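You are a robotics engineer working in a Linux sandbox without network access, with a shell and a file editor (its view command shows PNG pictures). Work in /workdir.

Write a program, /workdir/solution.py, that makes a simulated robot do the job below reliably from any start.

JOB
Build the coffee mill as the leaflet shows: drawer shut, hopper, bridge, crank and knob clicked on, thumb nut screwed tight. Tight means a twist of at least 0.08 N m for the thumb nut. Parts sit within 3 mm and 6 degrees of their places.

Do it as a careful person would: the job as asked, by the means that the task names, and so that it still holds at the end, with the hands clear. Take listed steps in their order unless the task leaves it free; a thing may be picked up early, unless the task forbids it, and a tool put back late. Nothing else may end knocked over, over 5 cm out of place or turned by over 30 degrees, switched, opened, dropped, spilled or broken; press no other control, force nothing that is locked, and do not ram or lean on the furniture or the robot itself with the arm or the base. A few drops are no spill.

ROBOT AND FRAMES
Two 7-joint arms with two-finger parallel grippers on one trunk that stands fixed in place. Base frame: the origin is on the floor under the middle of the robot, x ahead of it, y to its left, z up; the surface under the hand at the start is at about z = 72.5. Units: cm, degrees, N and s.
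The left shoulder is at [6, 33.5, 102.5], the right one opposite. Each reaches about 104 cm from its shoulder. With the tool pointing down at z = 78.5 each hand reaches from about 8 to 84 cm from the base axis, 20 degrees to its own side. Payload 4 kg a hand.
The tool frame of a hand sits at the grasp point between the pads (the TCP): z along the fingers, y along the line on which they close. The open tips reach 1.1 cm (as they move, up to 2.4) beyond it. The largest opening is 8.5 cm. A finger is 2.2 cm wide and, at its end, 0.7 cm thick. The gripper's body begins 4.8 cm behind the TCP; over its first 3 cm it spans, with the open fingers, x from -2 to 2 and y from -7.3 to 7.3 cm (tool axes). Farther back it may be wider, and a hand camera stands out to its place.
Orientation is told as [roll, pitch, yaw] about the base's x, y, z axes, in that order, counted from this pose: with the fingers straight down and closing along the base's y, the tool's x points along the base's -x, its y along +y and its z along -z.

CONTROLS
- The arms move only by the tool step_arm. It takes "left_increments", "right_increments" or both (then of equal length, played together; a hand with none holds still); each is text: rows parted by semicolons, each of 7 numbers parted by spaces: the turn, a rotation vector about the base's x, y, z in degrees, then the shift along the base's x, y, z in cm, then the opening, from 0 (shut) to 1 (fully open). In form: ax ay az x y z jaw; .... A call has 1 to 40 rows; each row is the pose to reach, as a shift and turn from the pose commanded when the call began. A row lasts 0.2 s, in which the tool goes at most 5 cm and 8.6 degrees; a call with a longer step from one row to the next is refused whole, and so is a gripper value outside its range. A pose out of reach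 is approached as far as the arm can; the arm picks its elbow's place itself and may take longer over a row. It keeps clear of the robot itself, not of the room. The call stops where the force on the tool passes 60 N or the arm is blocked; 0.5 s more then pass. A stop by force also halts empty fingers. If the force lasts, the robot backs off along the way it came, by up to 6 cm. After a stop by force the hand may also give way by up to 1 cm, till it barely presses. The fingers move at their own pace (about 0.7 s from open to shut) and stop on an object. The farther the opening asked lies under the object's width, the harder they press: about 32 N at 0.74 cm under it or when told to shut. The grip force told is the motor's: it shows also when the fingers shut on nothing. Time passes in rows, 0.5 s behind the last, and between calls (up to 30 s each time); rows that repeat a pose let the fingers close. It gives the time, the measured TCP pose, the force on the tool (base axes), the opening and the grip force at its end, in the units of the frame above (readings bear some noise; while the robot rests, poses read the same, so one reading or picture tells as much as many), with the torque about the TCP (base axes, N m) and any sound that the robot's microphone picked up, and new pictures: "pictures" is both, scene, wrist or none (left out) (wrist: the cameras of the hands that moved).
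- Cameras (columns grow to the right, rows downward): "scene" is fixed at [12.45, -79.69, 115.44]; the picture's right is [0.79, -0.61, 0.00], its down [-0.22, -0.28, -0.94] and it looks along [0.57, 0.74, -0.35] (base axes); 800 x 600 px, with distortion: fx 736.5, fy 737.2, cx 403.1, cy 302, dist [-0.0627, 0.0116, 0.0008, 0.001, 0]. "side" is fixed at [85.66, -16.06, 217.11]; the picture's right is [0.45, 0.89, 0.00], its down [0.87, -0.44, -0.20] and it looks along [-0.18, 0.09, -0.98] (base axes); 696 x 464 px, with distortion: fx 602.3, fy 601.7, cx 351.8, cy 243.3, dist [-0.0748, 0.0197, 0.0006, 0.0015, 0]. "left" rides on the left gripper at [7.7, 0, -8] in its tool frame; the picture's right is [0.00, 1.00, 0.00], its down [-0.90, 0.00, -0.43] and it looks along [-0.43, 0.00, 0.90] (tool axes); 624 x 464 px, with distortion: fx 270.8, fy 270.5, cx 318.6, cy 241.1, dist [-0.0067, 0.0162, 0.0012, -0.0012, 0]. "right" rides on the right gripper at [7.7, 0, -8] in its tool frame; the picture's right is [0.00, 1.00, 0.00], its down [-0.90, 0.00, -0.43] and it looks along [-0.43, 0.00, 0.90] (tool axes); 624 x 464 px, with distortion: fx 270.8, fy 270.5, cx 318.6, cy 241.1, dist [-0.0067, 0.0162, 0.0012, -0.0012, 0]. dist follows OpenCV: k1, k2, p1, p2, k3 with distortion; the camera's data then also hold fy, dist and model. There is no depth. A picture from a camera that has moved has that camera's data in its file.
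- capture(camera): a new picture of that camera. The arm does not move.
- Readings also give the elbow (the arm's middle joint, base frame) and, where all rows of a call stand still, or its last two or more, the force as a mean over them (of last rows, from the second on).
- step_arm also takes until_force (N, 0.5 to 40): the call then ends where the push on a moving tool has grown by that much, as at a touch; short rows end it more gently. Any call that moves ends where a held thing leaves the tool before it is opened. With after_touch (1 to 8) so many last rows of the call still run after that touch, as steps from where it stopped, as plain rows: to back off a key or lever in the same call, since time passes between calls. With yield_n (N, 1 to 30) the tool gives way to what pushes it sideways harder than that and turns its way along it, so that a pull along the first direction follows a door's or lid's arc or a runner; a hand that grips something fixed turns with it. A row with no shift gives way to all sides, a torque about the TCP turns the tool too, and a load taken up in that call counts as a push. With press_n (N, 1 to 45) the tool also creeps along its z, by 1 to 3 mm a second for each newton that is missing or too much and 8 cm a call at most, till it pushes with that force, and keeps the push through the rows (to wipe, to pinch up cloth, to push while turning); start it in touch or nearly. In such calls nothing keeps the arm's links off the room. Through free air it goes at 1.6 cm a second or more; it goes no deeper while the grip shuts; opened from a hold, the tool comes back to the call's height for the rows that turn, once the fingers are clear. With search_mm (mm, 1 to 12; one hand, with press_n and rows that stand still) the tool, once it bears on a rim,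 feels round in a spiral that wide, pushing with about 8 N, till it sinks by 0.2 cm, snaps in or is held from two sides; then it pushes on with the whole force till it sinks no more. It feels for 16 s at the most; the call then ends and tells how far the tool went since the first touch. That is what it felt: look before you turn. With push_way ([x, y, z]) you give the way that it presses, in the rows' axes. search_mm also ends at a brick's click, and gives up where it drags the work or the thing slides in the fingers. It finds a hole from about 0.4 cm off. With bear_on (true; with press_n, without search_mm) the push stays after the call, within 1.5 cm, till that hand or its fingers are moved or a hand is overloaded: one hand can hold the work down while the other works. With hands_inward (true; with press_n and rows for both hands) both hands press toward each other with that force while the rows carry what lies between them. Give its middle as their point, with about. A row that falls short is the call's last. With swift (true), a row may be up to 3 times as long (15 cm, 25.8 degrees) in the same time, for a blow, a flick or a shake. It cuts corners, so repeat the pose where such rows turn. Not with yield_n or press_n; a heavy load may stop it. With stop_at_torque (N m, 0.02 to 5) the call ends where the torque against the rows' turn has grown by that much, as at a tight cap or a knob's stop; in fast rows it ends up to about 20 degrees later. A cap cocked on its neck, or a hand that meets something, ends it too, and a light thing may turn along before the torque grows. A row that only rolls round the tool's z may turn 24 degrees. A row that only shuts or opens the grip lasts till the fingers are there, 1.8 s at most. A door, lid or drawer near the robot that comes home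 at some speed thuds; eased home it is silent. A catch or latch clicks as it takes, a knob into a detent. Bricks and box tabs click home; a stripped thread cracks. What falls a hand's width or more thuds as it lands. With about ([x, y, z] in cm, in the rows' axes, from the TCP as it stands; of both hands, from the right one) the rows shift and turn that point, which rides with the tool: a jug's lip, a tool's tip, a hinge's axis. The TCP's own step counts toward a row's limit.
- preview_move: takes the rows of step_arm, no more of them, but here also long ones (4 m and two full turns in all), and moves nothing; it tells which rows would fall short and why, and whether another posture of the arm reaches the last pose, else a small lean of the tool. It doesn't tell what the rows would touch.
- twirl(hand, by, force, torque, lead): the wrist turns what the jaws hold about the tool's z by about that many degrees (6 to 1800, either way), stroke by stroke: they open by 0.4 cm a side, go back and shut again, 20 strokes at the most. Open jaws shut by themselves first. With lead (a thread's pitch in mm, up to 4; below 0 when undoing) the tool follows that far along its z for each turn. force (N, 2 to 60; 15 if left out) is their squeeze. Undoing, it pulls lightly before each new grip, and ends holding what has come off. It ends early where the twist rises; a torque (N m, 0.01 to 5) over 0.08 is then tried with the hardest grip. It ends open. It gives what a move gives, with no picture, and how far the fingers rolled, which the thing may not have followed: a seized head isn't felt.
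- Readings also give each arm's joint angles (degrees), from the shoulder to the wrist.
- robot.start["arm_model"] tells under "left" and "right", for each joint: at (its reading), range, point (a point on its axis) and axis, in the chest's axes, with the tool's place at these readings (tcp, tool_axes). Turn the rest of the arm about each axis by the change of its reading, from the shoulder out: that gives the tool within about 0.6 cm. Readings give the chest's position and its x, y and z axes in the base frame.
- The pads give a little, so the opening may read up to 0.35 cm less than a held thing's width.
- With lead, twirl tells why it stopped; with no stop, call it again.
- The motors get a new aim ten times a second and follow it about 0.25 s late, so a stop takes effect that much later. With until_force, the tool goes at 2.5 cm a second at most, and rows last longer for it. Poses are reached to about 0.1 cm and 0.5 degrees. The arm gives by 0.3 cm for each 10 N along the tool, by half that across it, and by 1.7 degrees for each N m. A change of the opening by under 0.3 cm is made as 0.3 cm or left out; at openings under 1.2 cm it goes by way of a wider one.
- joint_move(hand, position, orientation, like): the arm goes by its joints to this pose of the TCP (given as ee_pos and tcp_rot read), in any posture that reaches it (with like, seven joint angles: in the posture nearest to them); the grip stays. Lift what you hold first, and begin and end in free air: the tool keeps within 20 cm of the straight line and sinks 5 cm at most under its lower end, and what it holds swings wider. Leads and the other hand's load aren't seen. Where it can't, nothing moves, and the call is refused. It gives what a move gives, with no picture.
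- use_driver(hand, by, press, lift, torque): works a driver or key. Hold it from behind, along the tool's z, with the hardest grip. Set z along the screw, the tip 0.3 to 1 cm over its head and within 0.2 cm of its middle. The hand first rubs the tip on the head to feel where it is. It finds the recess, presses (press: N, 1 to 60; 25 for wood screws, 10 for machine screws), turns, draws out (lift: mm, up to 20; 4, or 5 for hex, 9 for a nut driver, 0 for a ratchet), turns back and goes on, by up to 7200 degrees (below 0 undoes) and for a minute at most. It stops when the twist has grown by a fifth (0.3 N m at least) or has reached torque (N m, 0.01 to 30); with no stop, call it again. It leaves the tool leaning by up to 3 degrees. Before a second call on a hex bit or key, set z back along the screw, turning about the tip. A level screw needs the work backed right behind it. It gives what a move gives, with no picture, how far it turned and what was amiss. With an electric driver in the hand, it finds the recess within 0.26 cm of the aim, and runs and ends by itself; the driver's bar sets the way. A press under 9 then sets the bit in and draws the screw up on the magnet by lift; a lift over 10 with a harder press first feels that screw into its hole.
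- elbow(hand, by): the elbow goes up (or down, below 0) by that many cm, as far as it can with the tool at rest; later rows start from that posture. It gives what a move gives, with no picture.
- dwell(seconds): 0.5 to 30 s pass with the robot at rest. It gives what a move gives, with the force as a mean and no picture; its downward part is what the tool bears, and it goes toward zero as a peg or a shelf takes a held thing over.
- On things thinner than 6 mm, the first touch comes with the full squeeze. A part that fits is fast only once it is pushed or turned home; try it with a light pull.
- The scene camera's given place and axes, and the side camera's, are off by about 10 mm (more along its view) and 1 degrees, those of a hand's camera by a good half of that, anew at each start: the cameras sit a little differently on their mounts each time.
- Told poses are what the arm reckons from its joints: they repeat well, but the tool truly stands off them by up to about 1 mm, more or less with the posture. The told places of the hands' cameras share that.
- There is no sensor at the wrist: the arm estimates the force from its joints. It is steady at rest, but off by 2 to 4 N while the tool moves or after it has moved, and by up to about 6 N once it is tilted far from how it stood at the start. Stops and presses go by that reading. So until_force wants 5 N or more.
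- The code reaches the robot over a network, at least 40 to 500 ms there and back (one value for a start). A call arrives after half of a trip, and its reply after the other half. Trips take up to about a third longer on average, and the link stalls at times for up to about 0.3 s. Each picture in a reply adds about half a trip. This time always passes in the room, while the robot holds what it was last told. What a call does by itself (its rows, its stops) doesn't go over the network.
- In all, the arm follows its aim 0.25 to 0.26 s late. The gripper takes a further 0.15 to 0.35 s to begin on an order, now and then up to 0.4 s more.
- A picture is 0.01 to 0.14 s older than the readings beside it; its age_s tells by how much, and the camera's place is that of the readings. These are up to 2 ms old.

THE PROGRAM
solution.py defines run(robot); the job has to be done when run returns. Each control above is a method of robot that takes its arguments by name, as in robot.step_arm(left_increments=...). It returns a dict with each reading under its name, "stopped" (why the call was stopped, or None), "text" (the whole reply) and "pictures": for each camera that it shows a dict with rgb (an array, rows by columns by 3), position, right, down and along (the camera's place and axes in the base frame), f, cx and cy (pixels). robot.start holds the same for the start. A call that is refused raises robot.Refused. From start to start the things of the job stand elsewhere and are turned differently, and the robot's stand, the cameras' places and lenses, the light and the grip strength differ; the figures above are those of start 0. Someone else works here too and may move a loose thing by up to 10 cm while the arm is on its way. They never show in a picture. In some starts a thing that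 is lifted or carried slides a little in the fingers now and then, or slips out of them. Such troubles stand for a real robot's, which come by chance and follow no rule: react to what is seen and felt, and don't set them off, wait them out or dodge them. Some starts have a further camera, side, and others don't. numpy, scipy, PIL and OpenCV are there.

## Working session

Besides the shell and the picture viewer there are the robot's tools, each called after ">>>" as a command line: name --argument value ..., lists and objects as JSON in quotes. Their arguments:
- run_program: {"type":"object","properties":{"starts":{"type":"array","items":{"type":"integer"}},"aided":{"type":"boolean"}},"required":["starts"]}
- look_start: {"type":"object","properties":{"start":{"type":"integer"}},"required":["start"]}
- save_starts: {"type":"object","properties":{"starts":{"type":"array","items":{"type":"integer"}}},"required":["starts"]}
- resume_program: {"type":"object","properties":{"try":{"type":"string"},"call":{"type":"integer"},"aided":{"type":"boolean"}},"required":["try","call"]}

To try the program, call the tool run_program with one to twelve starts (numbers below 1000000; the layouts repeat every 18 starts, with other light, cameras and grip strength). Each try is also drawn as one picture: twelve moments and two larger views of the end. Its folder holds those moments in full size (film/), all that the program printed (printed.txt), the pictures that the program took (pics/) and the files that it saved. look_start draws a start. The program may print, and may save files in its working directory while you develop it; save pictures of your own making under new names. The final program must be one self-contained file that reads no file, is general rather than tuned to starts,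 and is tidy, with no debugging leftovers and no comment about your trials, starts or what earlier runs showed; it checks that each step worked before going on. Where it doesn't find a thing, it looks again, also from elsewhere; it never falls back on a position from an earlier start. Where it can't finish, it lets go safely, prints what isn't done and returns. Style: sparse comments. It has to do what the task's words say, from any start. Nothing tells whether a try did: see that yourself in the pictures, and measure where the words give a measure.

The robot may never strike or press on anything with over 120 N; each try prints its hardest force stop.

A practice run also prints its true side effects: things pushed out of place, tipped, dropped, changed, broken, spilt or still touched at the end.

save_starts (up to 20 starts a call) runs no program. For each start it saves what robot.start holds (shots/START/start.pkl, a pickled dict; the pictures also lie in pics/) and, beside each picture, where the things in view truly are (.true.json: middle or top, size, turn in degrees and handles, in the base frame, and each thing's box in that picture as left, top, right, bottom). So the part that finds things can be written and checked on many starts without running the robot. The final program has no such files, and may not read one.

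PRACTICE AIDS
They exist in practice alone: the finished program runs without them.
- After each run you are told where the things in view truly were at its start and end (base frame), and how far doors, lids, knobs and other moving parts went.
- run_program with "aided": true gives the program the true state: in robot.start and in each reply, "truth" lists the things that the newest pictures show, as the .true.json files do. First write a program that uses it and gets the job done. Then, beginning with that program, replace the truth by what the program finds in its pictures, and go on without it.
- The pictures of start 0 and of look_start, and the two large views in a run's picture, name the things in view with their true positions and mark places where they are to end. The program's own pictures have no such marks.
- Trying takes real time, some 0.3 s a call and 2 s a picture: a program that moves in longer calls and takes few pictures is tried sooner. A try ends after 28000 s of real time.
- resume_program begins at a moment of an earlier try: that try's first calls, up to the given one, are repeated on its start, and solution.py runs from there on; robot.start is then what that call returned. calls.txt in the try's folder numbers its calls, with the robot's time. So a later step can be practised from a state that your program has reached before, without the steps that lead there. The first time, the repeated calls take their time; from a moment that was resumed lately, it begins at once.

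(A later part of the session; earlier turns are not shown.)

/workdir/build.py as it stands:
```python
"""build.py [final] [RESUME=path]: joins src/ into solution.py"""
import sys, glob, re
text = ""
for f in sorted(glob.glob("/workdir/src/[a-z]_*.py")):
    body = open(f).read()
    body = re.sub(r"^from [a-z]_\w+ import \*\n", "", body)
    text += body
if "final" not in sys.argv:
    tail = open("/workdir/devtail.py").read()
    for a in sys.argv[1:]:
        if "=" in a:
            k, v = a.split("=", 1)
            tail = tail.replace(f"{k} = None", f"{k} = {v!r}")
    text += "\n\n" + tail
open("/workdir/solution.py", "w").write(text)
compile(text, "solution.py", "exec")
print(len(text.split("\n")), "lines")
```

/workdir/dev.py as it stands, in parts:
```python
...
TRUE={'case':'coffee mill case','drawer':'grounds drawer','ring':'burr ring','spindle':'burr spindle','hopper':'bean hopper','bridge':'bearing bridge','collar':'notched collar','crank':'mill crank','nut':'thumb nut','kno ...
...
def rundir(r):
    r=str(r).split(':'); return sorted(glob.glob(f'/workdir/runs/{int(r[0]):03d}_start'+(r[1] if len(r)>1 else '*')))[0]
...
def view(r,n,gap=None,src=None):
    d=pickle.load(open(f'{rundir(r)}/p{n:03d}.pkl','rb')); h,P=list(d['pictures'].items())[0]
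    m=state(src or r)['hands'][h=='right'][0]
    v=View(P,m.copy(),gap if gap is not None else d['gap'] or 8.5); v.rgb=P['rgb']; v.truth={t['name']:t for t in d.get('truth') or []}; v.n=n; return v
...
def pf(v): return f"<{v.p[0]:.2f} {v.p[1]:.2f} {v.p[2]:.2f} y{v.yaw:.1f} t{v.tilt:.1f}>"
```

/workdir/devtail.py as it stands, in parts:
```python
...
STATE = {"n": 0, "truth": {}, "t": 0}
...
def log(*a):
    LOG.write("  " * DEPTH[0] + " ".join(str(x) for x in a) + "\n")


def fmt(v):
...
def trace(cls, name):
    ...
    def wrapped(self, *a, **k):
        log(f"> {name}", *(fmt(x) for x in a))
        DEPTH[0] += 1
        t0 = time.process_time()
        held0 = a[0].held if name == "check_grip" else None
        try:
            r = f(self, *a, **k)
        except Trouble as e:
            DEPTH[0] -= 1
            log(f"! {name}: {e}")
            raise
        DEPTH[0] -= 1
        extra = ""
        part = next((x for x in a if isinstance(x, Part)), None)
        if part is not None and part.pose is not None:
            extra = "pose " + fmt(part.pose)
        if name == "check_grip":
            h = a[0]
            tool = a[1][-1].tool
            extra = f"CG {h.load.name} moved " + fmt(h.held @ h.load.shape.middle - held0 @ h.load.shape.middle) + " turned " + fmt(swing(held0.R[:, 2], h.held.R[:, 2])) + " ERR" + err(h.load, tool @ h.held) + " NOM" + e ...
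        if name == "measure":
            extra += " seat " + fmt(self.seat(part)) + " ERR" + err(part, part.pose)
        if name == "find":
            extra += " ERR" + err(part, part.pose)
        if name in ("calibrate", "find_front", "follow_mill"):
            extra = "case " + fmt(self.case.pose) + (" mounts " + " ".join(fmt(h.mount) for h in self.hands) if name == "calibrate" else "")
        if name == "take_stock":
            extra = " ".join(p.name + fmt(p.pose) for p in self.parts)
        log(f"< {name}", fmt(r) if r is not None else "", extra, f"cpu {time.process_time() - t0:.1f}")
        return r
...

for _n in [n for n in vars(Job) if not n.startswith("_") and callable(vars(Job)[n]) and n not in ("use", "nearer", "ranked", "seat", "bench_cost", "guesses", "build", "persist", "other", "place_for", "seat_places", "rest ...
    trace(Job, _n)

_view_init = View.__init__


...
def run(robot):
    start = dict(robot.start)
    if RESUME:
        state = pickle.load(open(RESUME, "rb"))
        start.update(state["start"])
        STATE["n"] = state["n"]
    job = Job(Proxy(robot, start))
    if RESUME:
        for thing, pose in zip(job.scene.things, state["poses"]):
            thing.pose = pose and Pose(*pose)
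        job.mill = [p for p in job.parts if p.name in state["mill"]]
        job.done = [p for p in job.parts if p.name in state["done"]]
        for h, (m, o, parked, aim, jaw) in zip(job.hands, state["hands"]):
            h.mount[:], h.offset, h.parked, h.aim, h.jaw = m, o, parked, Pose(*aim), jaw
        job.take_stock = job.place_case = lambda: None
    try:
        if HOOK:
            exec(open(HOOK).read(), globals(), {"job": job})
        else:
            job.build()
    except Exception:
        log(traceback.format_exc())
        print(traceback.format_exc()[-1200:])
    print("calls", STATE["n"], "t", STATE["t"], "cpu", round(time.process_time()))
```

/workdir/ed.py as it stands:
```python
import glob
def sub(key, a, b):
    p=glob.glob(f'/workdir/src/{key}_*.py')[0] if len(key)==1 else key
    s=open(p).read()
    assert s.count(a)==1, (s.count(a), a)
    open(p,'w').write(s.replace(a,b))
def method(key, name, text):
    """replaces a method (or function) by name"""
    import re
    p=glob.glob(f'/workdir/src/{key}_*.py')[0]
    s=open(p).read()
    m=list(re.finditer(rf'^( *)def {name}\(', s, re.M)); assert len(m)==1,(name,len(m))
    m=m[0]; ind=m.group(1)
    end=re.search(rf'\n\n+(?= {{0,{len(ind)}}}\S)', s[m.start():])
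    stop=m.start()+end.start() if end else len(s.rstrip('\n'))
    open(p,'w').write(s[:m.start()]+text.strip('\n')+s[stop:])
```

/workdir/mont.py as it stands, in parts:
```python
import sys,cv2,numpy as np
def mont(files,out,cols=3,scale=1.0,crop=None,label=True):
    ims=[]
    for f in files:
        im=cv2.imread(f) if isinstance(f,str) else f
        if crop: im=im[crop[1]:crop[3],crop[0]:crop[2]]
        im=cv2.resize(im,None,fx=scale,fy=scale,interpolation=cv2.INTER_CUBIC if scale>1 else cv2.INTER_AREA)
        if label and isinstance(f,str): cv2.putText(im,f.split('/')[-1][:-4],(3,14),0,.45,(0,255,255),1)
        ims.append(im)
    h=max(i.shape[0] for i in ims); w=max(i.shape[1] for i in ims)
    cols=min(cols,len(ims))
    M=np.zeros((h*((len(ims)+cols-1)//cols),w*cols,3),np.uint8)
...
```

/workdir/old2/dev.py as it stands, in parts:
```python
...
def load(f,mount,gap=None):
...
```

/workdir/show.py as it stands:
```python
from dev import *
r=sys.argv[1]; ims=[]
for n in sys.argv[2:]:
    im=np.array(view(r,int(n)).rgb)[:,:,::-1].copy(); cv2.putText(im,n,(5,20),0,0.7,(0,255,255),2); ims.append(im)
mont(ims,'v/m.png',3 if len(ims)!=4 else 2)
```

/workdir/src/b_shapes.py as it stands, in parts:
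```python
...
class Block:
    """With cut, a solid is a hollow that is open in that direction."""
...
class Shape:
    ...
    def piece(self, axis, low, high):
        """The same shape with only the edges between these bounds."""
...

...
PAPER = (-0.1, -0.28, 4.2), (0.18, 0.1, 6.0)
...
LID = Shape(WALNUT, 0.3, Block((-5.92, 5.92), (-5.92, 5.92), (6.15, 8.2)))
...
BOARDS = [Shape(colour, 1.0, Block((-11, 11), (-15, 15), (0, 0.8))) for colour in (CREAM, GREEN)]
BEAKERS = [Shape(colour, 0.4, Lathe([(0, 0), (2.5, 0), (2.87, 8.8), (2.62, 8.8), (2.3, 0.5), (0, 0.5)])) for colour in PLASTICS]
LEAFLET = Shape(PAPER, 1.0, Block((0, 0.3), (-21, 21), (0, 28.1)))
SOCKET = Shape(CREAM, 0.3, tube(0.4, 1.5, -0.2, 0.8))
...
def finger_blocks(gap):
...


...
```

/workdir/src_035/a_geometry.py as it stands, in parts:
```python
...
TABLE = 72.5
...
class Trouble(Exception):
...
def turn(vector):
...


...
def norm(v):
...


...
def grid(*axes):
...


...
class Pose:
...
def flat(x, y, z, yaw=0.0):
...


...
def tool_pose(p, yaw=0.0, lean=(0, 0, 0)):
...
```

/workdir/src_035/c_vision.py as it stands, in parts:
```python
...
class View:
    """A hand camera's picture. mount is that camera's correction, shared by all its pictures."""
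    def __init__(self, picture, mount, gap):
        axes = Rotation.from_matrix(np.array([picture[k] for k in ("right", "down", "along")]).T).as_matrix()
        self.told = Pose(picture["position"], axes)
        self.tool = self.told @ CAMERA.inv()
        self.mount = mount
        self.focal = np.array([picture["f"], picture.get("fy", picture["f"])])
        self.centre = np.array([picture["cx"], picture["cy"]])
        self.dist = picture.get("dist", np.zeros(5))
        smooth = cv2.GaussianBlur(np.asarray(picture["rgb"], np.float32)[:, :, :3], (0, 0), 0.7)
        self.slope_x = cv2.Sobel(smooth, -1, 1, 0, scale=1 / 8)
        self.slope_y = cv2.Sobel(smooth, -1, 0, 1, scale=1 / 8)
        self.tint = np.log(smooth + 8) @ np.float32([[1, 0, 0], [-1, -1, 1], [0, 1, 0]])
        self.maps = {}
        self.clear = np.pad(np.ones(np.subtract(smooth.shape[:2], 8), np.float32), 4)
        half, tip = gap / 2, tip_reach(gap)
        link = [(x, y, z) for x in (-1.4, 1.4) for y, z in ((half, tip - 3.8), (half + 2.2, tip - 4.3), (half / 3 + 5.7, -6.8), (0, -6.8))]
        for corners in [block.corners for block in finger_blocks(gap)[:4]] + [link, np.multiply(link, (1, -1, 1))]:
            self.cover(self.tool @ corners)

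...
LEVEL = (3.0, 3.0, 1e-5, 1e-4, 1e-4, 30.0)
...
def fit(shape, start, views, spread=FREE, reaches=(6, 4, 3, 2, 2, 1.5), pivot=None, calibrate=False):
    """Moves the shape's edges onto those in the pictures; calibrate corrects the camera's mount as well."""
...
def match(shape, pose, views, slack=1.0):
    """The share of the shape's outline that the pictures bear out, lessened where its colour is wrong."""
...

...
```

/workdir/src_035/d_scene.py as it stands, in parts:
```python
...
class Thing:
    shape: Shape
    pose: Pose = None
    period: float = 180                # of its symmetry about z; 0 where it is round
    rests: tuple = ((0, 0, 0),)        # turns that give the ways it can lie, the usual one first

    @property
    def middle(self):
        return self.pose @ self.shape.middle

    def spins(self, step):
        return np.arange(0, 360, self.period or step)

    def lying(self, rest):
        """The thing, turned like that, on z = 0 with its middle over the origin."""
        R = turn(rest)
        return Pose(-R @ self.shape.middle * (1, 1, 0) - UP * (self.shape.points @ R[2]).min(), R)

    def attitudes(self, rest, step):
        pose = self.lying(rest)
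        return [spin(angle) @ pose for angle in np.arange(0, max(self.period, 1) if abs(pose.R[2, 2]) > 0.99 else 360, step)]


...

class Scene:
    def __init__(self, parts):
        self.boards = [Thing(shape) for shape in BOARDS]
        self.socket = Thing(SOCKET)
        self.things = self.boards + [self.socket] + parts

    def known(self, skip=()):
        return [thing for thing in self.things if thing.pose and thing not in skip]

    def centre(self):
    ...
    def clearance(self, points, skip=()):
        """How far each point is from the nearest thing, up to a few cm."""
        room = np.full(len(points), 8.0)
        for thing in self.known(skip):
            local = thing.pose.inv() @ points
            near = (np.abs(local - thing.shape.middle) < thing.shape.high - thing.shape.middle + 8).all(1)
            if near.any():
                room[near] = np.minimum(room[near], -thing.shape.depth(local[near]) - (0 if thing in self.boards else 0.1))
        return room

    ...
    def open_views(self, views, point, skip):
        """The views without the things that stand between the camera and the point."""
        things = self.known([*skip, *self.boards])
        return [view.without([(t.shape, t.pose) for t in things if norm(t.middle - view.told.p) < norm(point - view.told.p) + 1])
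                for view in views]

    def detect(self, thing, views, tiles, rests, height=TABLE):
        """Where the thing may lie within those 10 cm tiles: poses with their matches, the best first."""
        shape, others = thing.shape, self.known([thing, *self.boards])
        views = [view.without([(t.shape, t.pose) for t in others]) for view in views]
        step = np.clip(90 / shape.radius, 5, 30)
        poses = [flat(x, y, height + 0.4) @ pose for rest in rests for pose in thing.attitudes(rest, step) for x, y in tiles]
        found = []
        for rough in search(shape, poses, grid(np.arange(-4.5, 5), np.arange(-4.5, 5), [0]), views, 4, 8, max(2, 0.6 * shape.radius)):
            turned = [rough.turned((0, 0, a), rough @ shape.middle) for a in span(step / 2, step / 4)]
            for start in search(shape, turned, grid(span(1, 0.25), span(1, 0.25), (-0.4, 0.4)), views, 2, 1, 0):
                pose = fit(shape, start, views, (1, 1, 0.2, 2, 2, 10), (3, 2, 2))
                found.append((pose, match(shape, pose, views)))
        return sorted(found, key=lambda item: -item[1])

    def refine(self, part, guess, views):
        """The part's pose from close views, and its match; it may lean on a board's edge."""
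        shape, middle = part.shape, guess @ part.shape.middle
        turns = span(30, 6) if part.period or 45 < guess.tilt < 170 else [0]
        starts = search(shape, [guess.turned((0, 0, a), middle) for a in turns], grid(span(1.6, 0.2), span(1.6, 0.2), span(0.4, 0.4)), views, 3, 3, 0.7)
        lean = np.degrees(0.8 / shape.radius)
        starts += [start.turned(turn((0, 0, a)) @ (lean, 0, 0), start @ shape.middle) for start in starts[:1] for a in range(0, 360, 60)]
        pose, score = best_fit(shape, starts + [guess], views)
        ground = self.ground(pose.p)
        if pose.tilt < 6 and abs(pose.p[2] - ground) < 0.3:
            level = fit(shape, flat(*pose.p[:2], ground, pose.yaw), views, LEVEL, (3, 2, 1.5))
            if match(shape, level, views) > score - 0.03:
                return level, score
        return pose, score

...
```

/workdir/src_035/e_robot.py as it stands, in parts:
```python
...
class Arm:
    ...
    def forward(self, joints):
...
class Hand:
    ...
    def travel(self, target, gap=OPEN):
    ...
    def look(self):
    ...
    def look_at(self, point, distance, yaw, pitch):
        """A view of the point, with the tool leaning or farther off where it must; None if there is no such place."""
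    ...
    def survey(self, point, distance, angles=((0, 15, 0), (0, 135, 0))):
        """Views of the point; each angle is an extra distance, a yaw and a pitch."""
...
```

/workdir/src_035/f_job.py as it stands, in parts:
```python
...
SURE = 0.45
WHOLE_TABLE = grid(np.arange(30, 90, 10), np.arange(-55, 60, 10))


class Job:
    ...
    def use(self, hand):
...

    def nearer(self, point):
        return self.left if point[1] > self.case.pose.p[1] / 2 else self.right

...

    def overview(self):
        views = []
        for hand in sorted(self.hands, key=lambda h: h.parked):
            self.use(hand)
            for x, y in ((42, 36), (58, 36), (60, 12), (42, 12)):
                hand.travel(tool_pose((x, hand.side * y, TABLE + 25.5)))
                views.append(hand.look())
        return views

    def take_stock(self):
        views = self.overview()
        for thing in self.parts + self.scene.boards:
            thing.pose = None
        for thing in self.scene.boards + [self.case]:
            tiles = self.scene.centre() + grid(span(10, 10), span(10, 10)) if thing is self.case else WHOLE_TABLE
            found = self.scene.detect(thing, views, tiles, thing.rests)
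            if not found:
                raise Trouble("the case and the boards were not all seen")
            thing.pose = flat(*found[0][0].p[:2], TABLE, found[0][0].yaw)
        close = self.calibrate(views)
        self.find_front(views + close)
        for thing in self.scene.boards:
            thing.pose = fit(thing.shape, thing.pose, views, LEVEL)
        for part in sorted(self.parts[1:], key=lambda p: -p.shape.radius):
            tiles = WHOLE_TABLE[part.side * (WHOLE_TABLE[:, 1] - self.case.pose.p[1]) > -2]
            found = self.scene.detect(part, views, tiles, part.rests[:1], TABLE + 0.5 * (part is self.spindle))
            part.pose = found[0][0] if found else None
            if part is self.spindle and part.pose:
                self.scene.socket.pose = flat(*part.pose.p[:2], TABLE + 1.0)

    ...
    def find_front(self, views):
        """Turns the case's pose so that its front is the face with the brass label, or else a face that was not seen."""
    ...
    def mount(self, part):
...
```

View /workdir/v/m.png

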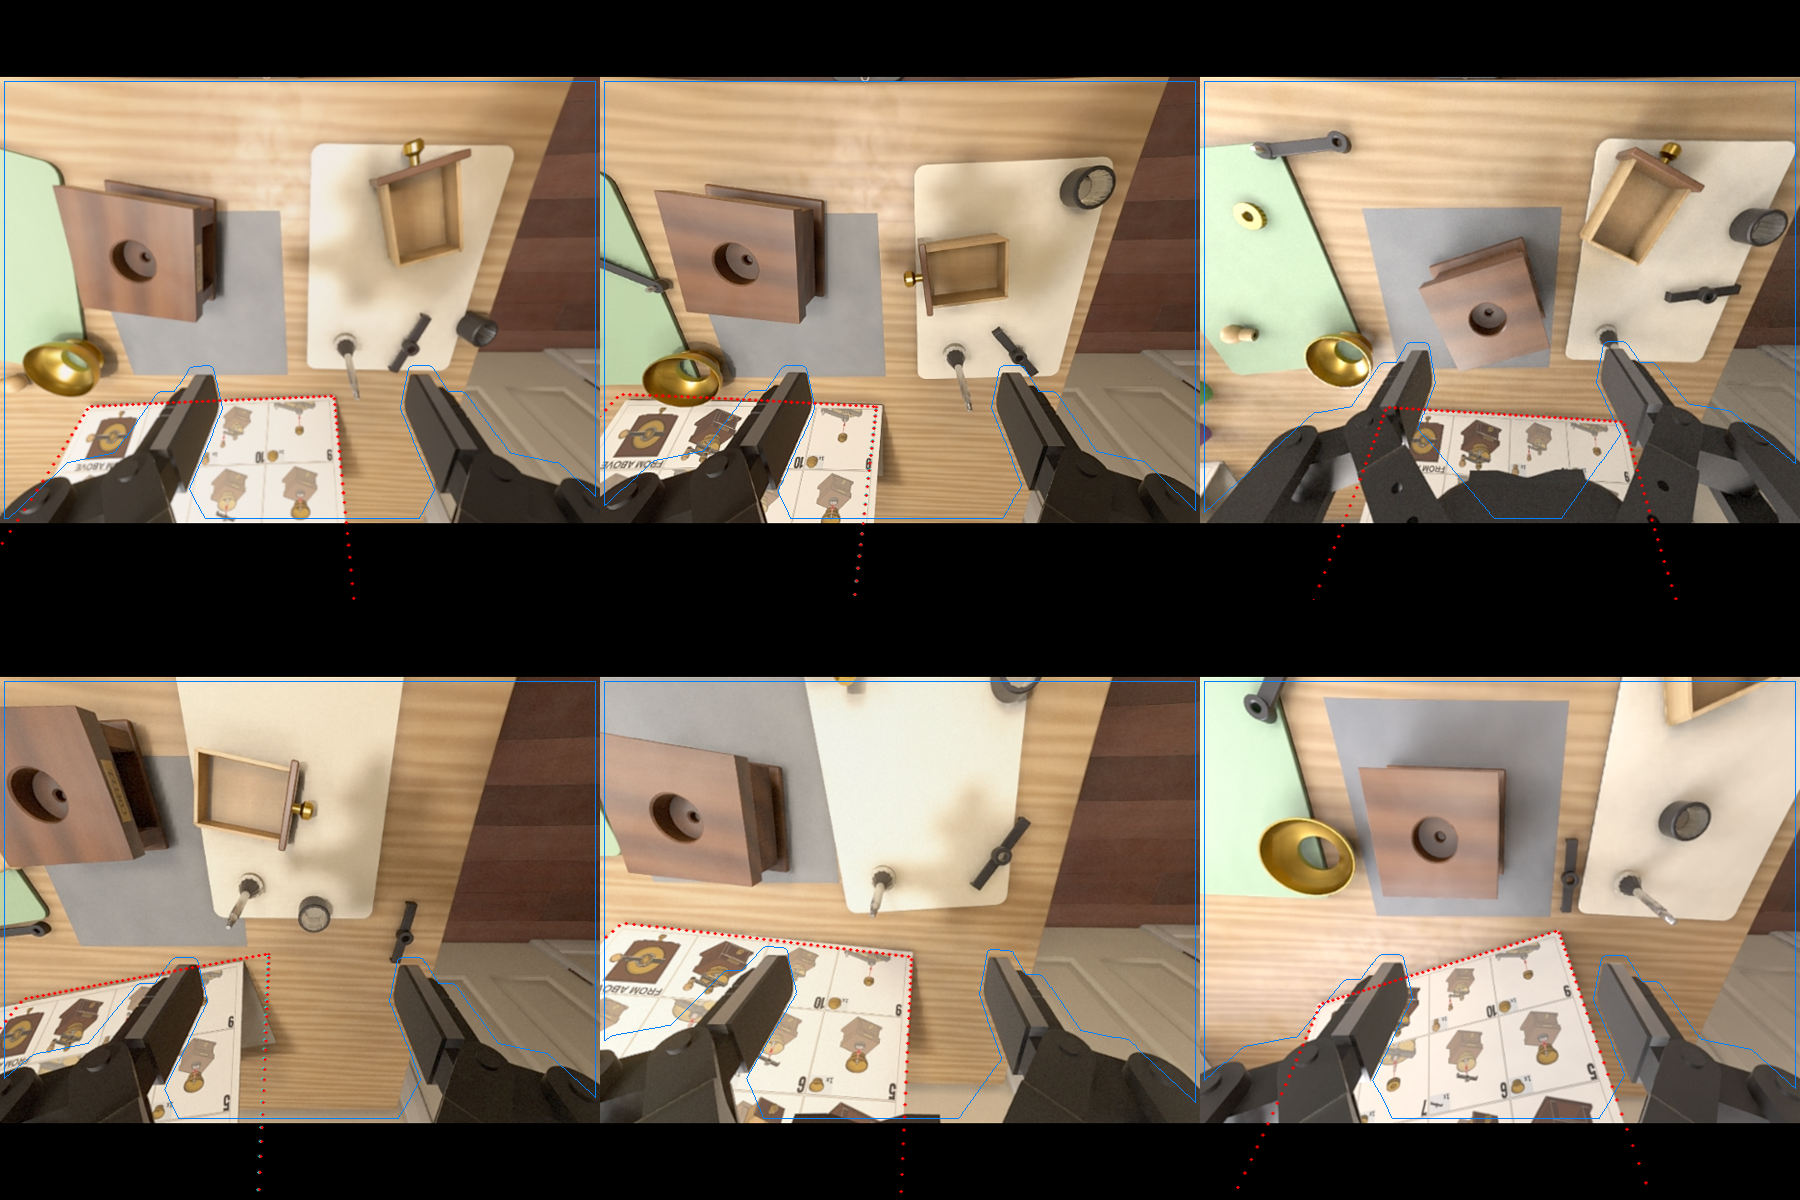

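```bash
cd /workdir; python - <<'EOF'
from ed import *
sub('c','''        for corners in [block.corners for block in finger_blocks(gap)[:4]] + [link, np.multiply(link, (1, -1, 1))]:
''','''        palm = grid((-2, 2), (-3.5, 3.5), (-6.5, -4.8))
        for corners in [block.corners for block in finger_blocks(gap)[:4]] + [link, np.multiply(link, (1, -1, 1)), palm]:
''')
sub('b','LEAFLET = Shape(PAPER, 1.0, Block((0, 0.3), (-21, 21), (0, 28.1)))','LEAFLET = Shape(PAPER, 1.0, Block((0, 8), (-21, 21), (0, 28.1))).piece(0, -1, 0.1)')
sub('d','''    rests: tuple = ((0, 0, 0),)        # turns that give the ways it can lie, the usual one first
''','''    rests: tuple = ((0, 0, 0),)        # turns that give the ways it can lie, the usual one first
    margin: float = 0.1                # the room that it is given
''')
sub('d','''        self.boards = [Thing(shape) for shape in BOARDS]
        self.socket = Thing(SOCKET)
        self.things = self.boards + [self.socket] + parts
''','''        self.boards = [Thing(shape, margin=0.0) for shape in BOARDS]
        self.beakers = [Thing(shape, period=0, margin=0.8) for shape in BEAKERS]
        self.leaflet = Thing(LEAFLET, rests=((0, 20, 0),), margin=0.8)
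        self.socket = Thing(SOCKET)
        self.backdrop = self.boards + [self.leaflet]
        self.things = self.backdrop + self.beakers + [self.socket] + parts
''')
sub('d','''- (0 if thing in self.boards else 0.1))''','''- thing.margin)''')
sub('d','''        things = self.known([*skip, *self.boards])
''','''        things = self.known([*skip, *self.backdrop])
''')
sub('d','''self.known([thing, *self.boards])''','''self.known([thing, *self.backdrop])''')
method('f','overview','''
    def overview(self, hand):
        views = []
        for x, y in ((42, 36), (58, 36), (60, 12), (42, 12)):
            self.use(hand).travel(tool_pose((x, hand.side * y, TABLE + 25.5)))
            views.append(hand.look())
        return views

    def board_views(self, hand):
        middle = self.scene.boards[hand is self.right].middle
        views = (self.use(hand).look_at(middle + (x, 0, 0), 28, yaw, 0) for x, yaw in ((-6, 100), (12, 100), (13, 15), (-9, 15)))
        return [view for view in views if view]
''')
method('f','take_stock','''
    def take_stock(self):
        scene = self.scene
        for thing in scene.things:
            thing.pose = None
        far = [view for hand in self.turns() for view in self.overview(hand)]
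        for board in scene.boards:
            scene.place(board, far, WHOLE_TABLE)
        scene.place(self.case, far, scene.centre() + tiles(10, 10))
        scene.place(scene.leaflet, far, scene.centre() + (30, 0) + tiles(10, 20))
        close, near = [], {}
        for hand in self.turns():
            close += self.calibrate(hand, far)
            near[hand.side] = self.board_views(hand)
        self.find_front(far + close)
        self.data = far, close, near
''')
method('f','calibrate','''
    def calibrate(self, hand, far):
        """Corrects the camera's mount from views of the case's lid."""
        views = self.use(hand).survey(self.case.pose @ (0, 0, 8.2), 18, ((2, 0, -22), (0, 0, 0), (6, 90, 0), (0, 90, 22), (0, 180, 0)))
        before = hand.mount.copy()
        pose = fit(LID, self.case.pose, views, LEVEL, (24, 16, 10, 6, 4, 3), calibrate=True)
        pose = fit(LID, pose, views + [view for view in far if view.mount is hand.mount], LEVEL, (12, 8, 5, 3, 2, 2, 1.5, 1.5), calibrate=True)
        if len(views) < 4 or match(LID, pose, views) < 0.45:
            hand.mount[:] = before
            raise Trouble("the case is not where it was seen")
        self.case.pose = pose
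        return views
''')
sub('f','''    def nearer(self, point):''','''    def turns(self):
        return sorted(self.hands, key=lambda hand: hand.parked)

    def nearer(self, point):''')
sub('f','''WHOLE_TABLE = grid(np.arange(30, 90, 10), np.arange(-55, 60, 10))
''','''WHOLE_TABLE = (55, 0) + tiles(25, 55)
''')
sub('d','''class Scene:''','''def tiles(x, y):
    """The middles of 10 cm squares that reach this far each way."""
    return grid(np.arange(-x, x + 1, 10), np.arange(-y, y + 1, 10))


class Scene:''')
sub('d','''    def refine(self, part, guess, views):''','''    def place(self, thing, views, area):
        """Finds a big thing that stands flat on the table."""
        found = self.detect(thing, views, area, thing.rests)
        if not found:
            raise Trouble("the case, the boards and the leaflet were not all seen")
        pose = found[0][0]
        thing.pose = flat(*pose.p[:2], TABLE, pose.yaw) @ Pose(R=turn(thing.rests[0]))

    def refine(self, part, guess, views):''')
sub('d','def detect(self, thing, views, tiles, rests, height=TABLE):','def detect(self, thing, views, area, rests, height=TABLE):')
sub('d','for x, y in tiles]','for x, y in area]')
sub('d','within those 10 cm tiles','within those tiles')
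# dev: posture log
sub('devtail.py','''_view_init = View.__init__
''','''_play = Hand.play
POSTURES = []


def _logged_play(self, poses, jaw=None, **options):
    before = self.joints.copy()
    try:
        return _play(self, poses, jaw, **options)
    finally:
        POSTURES.append((STATE["n"], self.name, before, [(p.p, p.R) for p in poses], self.joints.copy()))
        elbow = self.arm.forward(self.joints)[1][3]
        if elbow[2] < 112:
            log("ELBOW", fmt(elbow))


Hand.play = _logged_play
_view_init = View.__init__
''')
sub('devtail.py','''    print("calls", STATE''','''    pickle.dump((POSTURES, {k: start[k] for k in ("arm_model", "chest position", "chest axes")}), open("postures.pkl", "wb"))
    print("calls", STATE''')
sub('devtail.py','"nearer", "ranked"','"nearer", "turns", "ranked"')
EOF
cat > hook_stock.py <<'EOF'
job.take_stock()
far, close, near = job.data
pickle.dump({"far": [v.n for v in far], "close": [v.n for v in close], "near": {k: [v.n for v in vs] for k, vs in near.items()}, "mounts": [h.mount for h in job.hands],
             "poses": [t.pose and (t.pose.p, t.pose.R) for t in job.scene.things], "truth": STATE["truth"],
             "start": {k: job.link.robot.start[k] for k in ("arm_model", "chest position", "chest axes")}}, open("stock.pkl", "wb"))
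EOF
python build.py HOOK=/workdir/hook_stock.py
```

```text
1577 lines
```

>>> run_program --starts '[72,73,74]' --aided true

```text
start 72: the program ran to its end; ended at 122 s after 58 calls; force stops 0; side effects: none; picture: runs/036_start72/film.png
truly, at the start (base frame, cm): coffee mill case middle [58.5, -5.7, 76.6], turned 171.0 degrees; grounds drawer middle [53.7, 24.0, 75.5], turned -74.0 degrees; burr ring middle [70.0, 35.1, 74.5], turned -121.0 degrees; burr spindle middle [72.8, 17.2, 79.1], turned -91.0 degrees; notched collar middle [78.0, -41.5, 72.9], turned -75.0 degrees; bean hopper middle [75.0, -22.3, 75.3], turned -28.0 degrees; bearing bridge middle [72.8, 26.4, 74.3], turned -20.0 degrees; mill crank middle [51.0, -31.3, 74.4], turned 162.0 degrees; thumb nut middle [52.5, -40.1, 73.8], turned -23.0 degrees; crank knob middle [79.8, -34.6, 73.7], turned 26.0 degrees; cream prep board middle [62.9, 22.9, 73.4], turned -91.0 degrees
truly, at the end (base frame, cm): coffee mill case middle [58.5, -5.7, 76.6], turned 171.0 degrees; grounds drawer middle [53.7, 24.0, 75.5], turned -74.0 degrees; burr ring middle [70.0, 35.1, 74.5], turned -121.0 degrees; burr spindle middle [72.8, 17.2, 79.1], turned -91.0 degrees; notched collar middle [78.0, -41.5, 72.9], turned -75.0 degrees; bean hopper middle [75.0, -22.3, 75.3], turned -28.0 degrees; bearing bridge middle [72.8, 26.4, 74.3], turned -20.0 degrees; mill crank middle [51.0, -31.3, 74.4], turned 162.0 degrees; thumb nut middle [52.5, -40.1, 73.8], turned -23.0 degrees; crank knob middle [79.8, -34.6, 73.7], turned 26.0 degrees; cream prep board middle [62.9, 22.9, 73.4], turned -91.0 degrees; green prep board middle [61.5, -29.9, 72.9], turned -104.0 degrees
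calls 58 t 121.3 cpu 31

start 73: the program ran to its end; ended at 111 s after 58 calls; force stops 0; side effects: none; picture: runs/036_start73/film.png
truly, at the start (base frame, cm): coffee mill case middle [58.3, -4.9, 76.6], turned 82.0 degrees; grounds drawer middle [61.2, 17.8, 75.5], turned 8.0 degrees; burr ring middle [51.9, 31.5, 74.8], turned 178.0 degrees; burr spindle middle [74.3, 19.0, 79.1], turned -88.0 degrees; notched collar middle [71.5, -34.2, 73.7], turned 150.0 degrees; bean hopper middle [76.7, -20.1, 75.1], turned -180.0 degrees; bearing bridge middle [73.9, 28.0, 74.3], turned 42.0 degrees; mill crank middle [61.4, -23.8, 74.4], turned 61.0 degrees; thumb nut middle [65.3, -37.9, 74.2], turned -9.0 degrees; crank knob middle [74.6, -45.8, 73.7], turned -86.0 degrees; cream prep board middle [64.1, 24.3, 73.4], turned -88.0 degrees; green prep board middle [65.1, -32.1, 72.9], turned -91.0 degrees
truly, at the end (base frame, cm): coffee mill case middle [58.3, -4.9, 76.6], turned 82.0 degrees; grounds drawer middle [61.2, 17.8, 75.5], turned 8.0 degrees; burr ring middle [51.9, 31.5, 74.8], turned 178.0 degrees; burr spindle middle [74.3, 19.0, 79.1], turned -88.0 degrees; notched collar middle [71.5, -34.2, 73.7], turned 150.0 degrees; bean hopper middle [76.7, -20.1, 75.1], turned -180.0 degrees; bearing bridge middle [73.9, 28.0, 74.3], turned 42.0 degrees; mill crank middle [61.4, -23.8, 74.4], turned 61.0 degrees; thumb nut middle [65.3, -37.9, 74.2], turned -9.0 degrees; crank knob middle [74.6, -45.8, 73.7], turned -86.0 degrees; cream prep board middle [64.1, 24.3, 73.4], turned -88.0 degrees; green prep board middle [65.1, -32.1, 72.9], turned -91.0 degrees
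calls 58 t 110.8 cpu 33

start 74: the program ran to its end; ended at 110 s after 58 calls; force stops 0; side effects: none; picture: runs/036_start74/film.png
truly, at the start (base frame, cm): coffee mill case middle [65.9, 9.2, 76.6], turned 107.0 degrees; grounds drawer middle [53.9, 26.6, 75.5], turned -114.0 degrees; burr ring middle [56.8, 41.6, 74.8], turned -111.0 degrees; burr spindle middle [72.5, 26.5, 79.1], turned -92.0 degrees; notched collar middle [55.4, -19.2, 73.7], turned -27.0 degrees; bean hopper middle [74.7, -12.3, 75.3], turned 165.0 degrees; bearing bridge middle [65.8, 39.0, 74.0], turned -84.0 degrees; mill crank middle [48.2, -10.6, 74.1], turned -83.0 degrees; thumb nut middle [59.1, -30.9, 74.2], turned 11.0 degrees; crank knob middle [71.4, -26.8, 74.5], turned 141.0 degrees; green prep board middle [63.7, -23.0, 72.9], turned -84.0 degrees; cream prep board middle [62.7, 32.3, 73.4], turned -92.0 degrees
truly, at the end (base frame, cm): coffee mill case middle [65.9, 9.2, 76.6], turned 107.0 degrees; grounds drawer middle [53.9, 26.6, 75.5], turned -114.0 degrees; burr ring middle [56.8, 41.6, 74.8], turned -111.0 degrees; burr spindle middle [72.5, 26.5, 79.1], turned -92.0 degrees; notched collar middle [55.4, -19.2, 73.7], turned -27.0 degrees; bean hopper middle [74.7, -12.3, 75.3], turned 165.0 degrees; bearing bridge middle [65.8, 39.0, 74.0], turned -84.0 degrees; mill crank middle [48.2, -10.6, 74.1], turned -83.0 degrees; thumb nut middle [59.1, -30.9, 74.2], turned 11.0 degrees; crank knob middle [71.4, -26.8, 74.5], turned 141.0 degrees; cream prep board middle [62.7, 32.3, 73.4], turned -92.0 degrees
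calls 58 t 109.5 cpu 32
```

```bash
cd /workdir; cat >> dev.py <<'EOF'
class FakeRobot:
    def __init__(s,start):
        s.start=dict(start); s.Refused=Exception
        for n,y in (('left',42),('right',-42)):
            s.start.update({n+'_tcp_rot':[0,0,70*np.sign(y)],n+'_ee_pos':[36,y,105.5],n+'_finger_gap':8.5,n+'_joint angles':[-55.0, 20.0, -55.0, 100.0, 15.0, 75.0, 110.0]})
def rawview(r,n,mounts):
    d=pickle.load(open(f'{rundir(r)}/p{n:03d}.pkl','rb')); h,P=list(d['pictures'].items())[0]
    v=View(P,mounts[h=='right'],d['gap'] or 8.5); v.rgb=P['rgb']; v.truth={t['name']:t for t in d.get('truth') or []}; v.n=n; return v
def offline(r,name):
    s=pickle.load(open(f'{rundir(r)}/{name}.pkl','rb')); job=Job(FakeRobot(s['start']))
    for t,p in zip(job.scene.things,s['poses']): t.pose=p and Pose(*p)
    if 'mill' in s: job.mill=[p for p in job.parts if p.name in s['mill']]
    return job,s
EOF
cat > t3.py <<'EOF'
from dev import *
for r in sys.argv[1:]:
    job,s=offline(r,'stock'); sc=job.scene; T=s['truth']
    V=lambda ns:[rawview(r,n,s['mounts']) for n in ns]
    far,close,near=V(s['far']),V(s['close']),{k:V(v) for k,v in s['near'].items()}
    print(r,{k:len(v) for k,v in near.items()})
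    allv=far+near[1]+near[-1]
    for th,n in zip(sc.backdrop,('cream prep board','green prep board','coffee mill leaflet')):
        a=th.pose; th.pose=fit(th.shape,th.pose,allv,LEVEL,(12,8,5,3,2)); t=T.get(n)
        print('  ',n,pf(a),pf(th.pose),round(match(th.shape,th.pose,allv),2),t and (t['centre'],t['yaw']),flat(*th.pose.p,th.pose.yaw)@(9.65,0,0) if th is sc.leaflet else '')
    mine={k:near[k]+[v for v in far if v.mount is near[k][0].mount] for k in near}
    for th,n in zip(sc.beakers,('yellow','green','purple')):
        f=sc.detect(th,mine[-1],sc.boards[1].middle[:2]+(20,-25)+tiles(20,10),th.rests); t=T.get(n+' beaker')
        print('  ',n,[(pf(p),round(float(q),2)) for p,q in f[:2]],t and t['centre'])
        th.pose=f[0][0]
    for part in sorted(job.parts[1:],key=lambda p:-p.shape.radius):
        out=''
        for vs in (mine[part.side],near[part.side]):
            t0=time.time()
            f=sc.detect(part,vs,sc.boards[part.side<0].middle[:2]+tiles(20,15),part.rests[:1],TABLE+0.5*(part is job.spindle))
            e=[(round(float(norm(p@part.shape.middle-T[TRUE[part.name]]['centre'])),1),round(float(q),2)) for p,q in f]
            out+=f' {e[:1]} next {[x for x in e if x[0]>2][:1]} {time.time()-t0:.1f}s |'
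        print('  ',part.name,out); part.pose=f[0][0]
EOF
OMP_NUM_THREADS=1 python t3.py 36:72 36:73 36:74; python show.py 36:72 $(python -c "
import pickle; s=pickle.load(open('runs/036_start72/stock.pkl','rb')); print(*s['near'][-1],*s['near'][1][:2])")
```

```text
36:72 {-1: 4, 1: 4}
   cream prep board <62.77 22.56 72.50 y88.8 t0.0> <63.01 22.74 72.50 y88.8 t0.0> 0.55 ([62.9, 22.9, 73.4], -91.0) 
   green prep board <62.42 -29.84 72.50 y76.0 t0.0> <61.68 -30.12 72.50 y76.1 t0.0> 0.42 ([61.5, -29.9, 72.9], -104.0) 
   coffee mill leaflet <91.16 -5.61 72.50 y-170.1 t20.0> <89.42 -5.12 72.50 y-170.3 t20.0> 0.43 ([94.1, -4.3, 85.8], -87.0) [79.91 -6.74 72.5 ]
   yellow [('<73.69 -54.90 72.33 y0.6 t0.3>', 0.65), ('<71.93 -65.38 72.46 y4.1 t1.1>', 0.22)] [73.5, -55.0, 76.9]
   green [('<83.05 -50.38 72.49 y-0.3 t0.1>', 0.69), ('<83.52 -50.87 72.72 y-9.6 t1.2>', 0.23)] [83.0, -50.5, 76.9]
   purple [('<92.72 -54.87 72.17 y-8.4 t0.5>', 0.7), ('<98.12 -59.66 72.50 y-3.6 t0.3>', 0.35)] [92.5, -55.0, 76.9]
   drawer  [(0.3, 0.52)] next [(34.1, 0.27)] 20.0s | [(0.2, 0.52)] next [(2.7, 0.32)] 3.4s |
   hopper  [(0.1, 0.63)] next [(5.8, 0.15)] 1.4s | [(0.2, 0.66)] next [(4.5, 0.12)] 0.5s |
   spindle  [(0.1, 0.53)] next [(20.9, 0.23)] 1.1s | [(0.2, 0.61)] next [(25.2, 0.19)] 0.4s |
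   bridge  [(0.1, 0.57)] next [(17.0, 0.24)] 6.5s | [(0.1, 0.57)] next [(15.6, 0.21)] 1.5s |
   crank  [(0.1, 0.6)] next [(20.5, 0.29)] 4.1s | [(0.2, 0.69)] next [(20.6, 0.29)] 1.2s |
   ring  [(0.3, 0.49)] next [(16.3, 0.21)] 0.6s | [(0.4, 0.41)] next [(19.5, 0.21)] 0.3s |
   knob  [(0.2, 0.46)] next [(6.7, 0.22)] 2.1s | [(0.2, 0.5)] next [(7.0, 0.24)] 0.9s |
   collar  [(0.0, 0.67)] next [(25.3, 0.32)] 0.4s | [(0.1, 0.67)] next [(25.6, 0.29)] 0.2s |
   nut  [(0.5, 0.46)] next [] 0.2s | [(0.3, 0.41)] next [] 0.1s |
36:73 {-1: 4, 1: 4}
   cream prep board <63.22 24.30 72.50 y91.9 t0.0> <64.15 24.14 72.50 y91.6 t0.0> 0.58 ([64.1, 24.3, 73.4], -88.0) 
   green prep board <65.65 -33.04 72.50 y89.1 t0.0> <65.12 -32.08 72.50 y89.4 t0.0> 0.54 ([65.1, -32.1, 72.9], -91.0) 
   coffee mill leaflet <89.46 -14.41 72.50 y177.0 t20.0> <89.05 -13.51 72.50 y177.2 t20.0> 0.47 ([93.9, -13.6, 85.8], -92.0) [ 79.41 -13.04  72.5 ]
   yellow [('<73.70 -54.99 72.40 y-0.3 t0.7>', 0.68), ('<79.08 -67.05 73.41 y-3.9 t1.8>', 0.17)] [73.5, -55.0, 76.9]
   green [('<83.05 -50.50 72.58 y15.0 t0.1>', 0.77), ('<92.88 -55.12 72.44 y-5.6 t0.5>', 0.33)] [83.0, -50.5, 76.9]
   purple [('<92.65 -55.06 72.54 y5.1 t0.5>', 0.64), ('<94.06 -62.40 72.42 y2.6 t1.7>', 0.32)] [92.5, -55.0, 76.9]
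   drawer  [(0.1, 0.54)] next [(2.5, 0.4)] 11.3s | [(0.2, 0.54)] next [(2.6, 0.41)] 4.0s |
   hopper  [(0.3, 0.41)] next [(3.3, 0.13)] 1.5s | [(0.2, 0.34)] next [(7.5, 0.15)] 0.6s |
   spindle  [(0.1, 0.56)] next [(23.9, 0.22)] 1.2s | [(0.1, 0.59)] next [(18.5, 0.24)] 0.5s |
   bridge  [(0.1, 0.49)] next [(25.3, 0.26)] 4.4s | [(0.1, 0.53)] next [(26.1, 0.24)] 1.1s |
   crank  [(0.3, 0.61)] next [(24.4, 0.23)] 3.8s | [(0.3, 0.6)] next [(24.6, 0.26)] 1.4s |
   ring  [(0.3, 0.68)] next [(37.1, 0.19)] 0.8s | [(0.2, 0.7)] next [(37.2, 0.23)] 0.3s |
   knob  [(0.1, 0.43)] next [] 2.1s | [(0.1, 0.48)] next [] 0.9s |
   collar  [(0.2, 0.78)] next [(7.1, 0.37)] 0.4s | [(0.2, 0.82)] next [(7.4, 0.32)] 0.2s |
   nut  [(0.1, 0.7)] next [(27.1, 0.13)] 0.3s | [(0.1, 0.72)] next [(27.6, 0.16)] 0.1s |
36:74 {-1: 4, 1: 4}
   cream prep board <63.15 31.70 72.50 y87.6 t0.0> <62.78 32.29 72.50 y87.9 t0.0> 0.52 ([62.7, 32.3, 73.4], -92.0) 
   green prep board <63.52 -23.47 72.50 y96.3 t0.0> <63.69 -23.05 72.50 y96.4 t0.0> 0.45 ([63.7, -23.0, 72.9], -84.0) 
   coffee mill leaflet <87.13 37.47 72.50 y-117.0 t20.0> <89.13 39.82 72.50 y-111.8 t20.0> 0.32 ([99.2, 11.2, 85.8], -95.0) [85.55 30.85 72.5 ]
   yellow [('<73.35 -44.90 72.40 y6.4 t0.7>', 0.66), ('<71.50 -54.87 72.40 y-4.1 t1.7>', 0.22)] [73.5, -45.0, 76.9]
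   green [('<82.76 -40.40 72.51 y-9.0 t0.1>', 0.73), ('<92.35 -44.89 72.39 y6.9 t0.4>', 0.3)] [83.0, -40.5, 76.9]
   purple [('<92.35 -44.90 72.39 y-8.1 t0.3>', 0.65), ('<99.07 -45.71 73.25 y7.4 t1.3>', 0.17)] [92.5, -45.0, 76.9]
   drawer  [(0.2, 0.54)] next [(2.6, 0.35)] 12.6s | [(0.2, 0.58)] next [(2.6, 0.38)] 3.5s |
   hopper  [(0.2, 0.54)] next [(5.3, 0.11)] 1.0s | [(0.2, 0.58)] next [(5.5, 0.08)] 0.5s |
   spindle  [(0.1, 0.57)] next [(21.7, 0.18)] 1.1s | [(0.1, 0.56)] next [(21.7, 0.21)] 0.5s |
   bridge  [(0.3, 0.52)] next [(13.9, 0.2)] 4.0s | [(0.3, 0.46)] next [(7.2, 0.21)] 1.5s |
   crank  [(0.2, 0.6)] next [(2.1, 0.26)] 2.3s | [(0.4, 0.47)] next [(2.1, 0.28)] 1.1s |
   ring  [(0.2, 0.66)] next [(13.3, 0.24)] 0.4s | [(0.1, 0.64)] next [(17.3, 0.28)] 0.3s |
   knob  [(0.2, 0.45)] next [(15.5, 0.24)] 1.8s | [(0.2, 0.49)] next [] 0.8s |
   collar  [(0.2, 0.72)] next [(11.9, 0.35)] 0.3s | [(0.2, 0.71)] next [(11.9, 0.32)] 0.1s |
   nut  [(0.2, 0.64)] next [] 0.1s | [(0.2, 0.63)] next [(24.1, 0.07)] 0.1s |Traceback (most recent call last):
  File "/workdir/show.py", line 4, in <module>
    im=np.array(view(r,int(n)).rgb)[:,:,::-1].copy(); cv2.putText(im,n,(5,20),0,0.7,(0,255,255),2); ims.append(im)
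                ~~~~^^^^^^^^^^
  File "/workdir/dev.py", line 13, in view
    m=state(src or r)['hands'][h=='right'][0]
      ~~~~~^^^^^^^^^^
  File "/workdir/dev.py", line 10, in state
    def state(r,name='drawer'): return pickle.load(open(f'{rundir(r)}/state_{name}.pkl','rb'))
                                                   ~~~~^^^^^^^^^^^^^^^^^^^^^^^^^^^^^^^^^^^^^^
FileNotFoundError: [Errno 2] No such file or directory: '/workdir/runs/036_start72/state_drawer.pkl'
```

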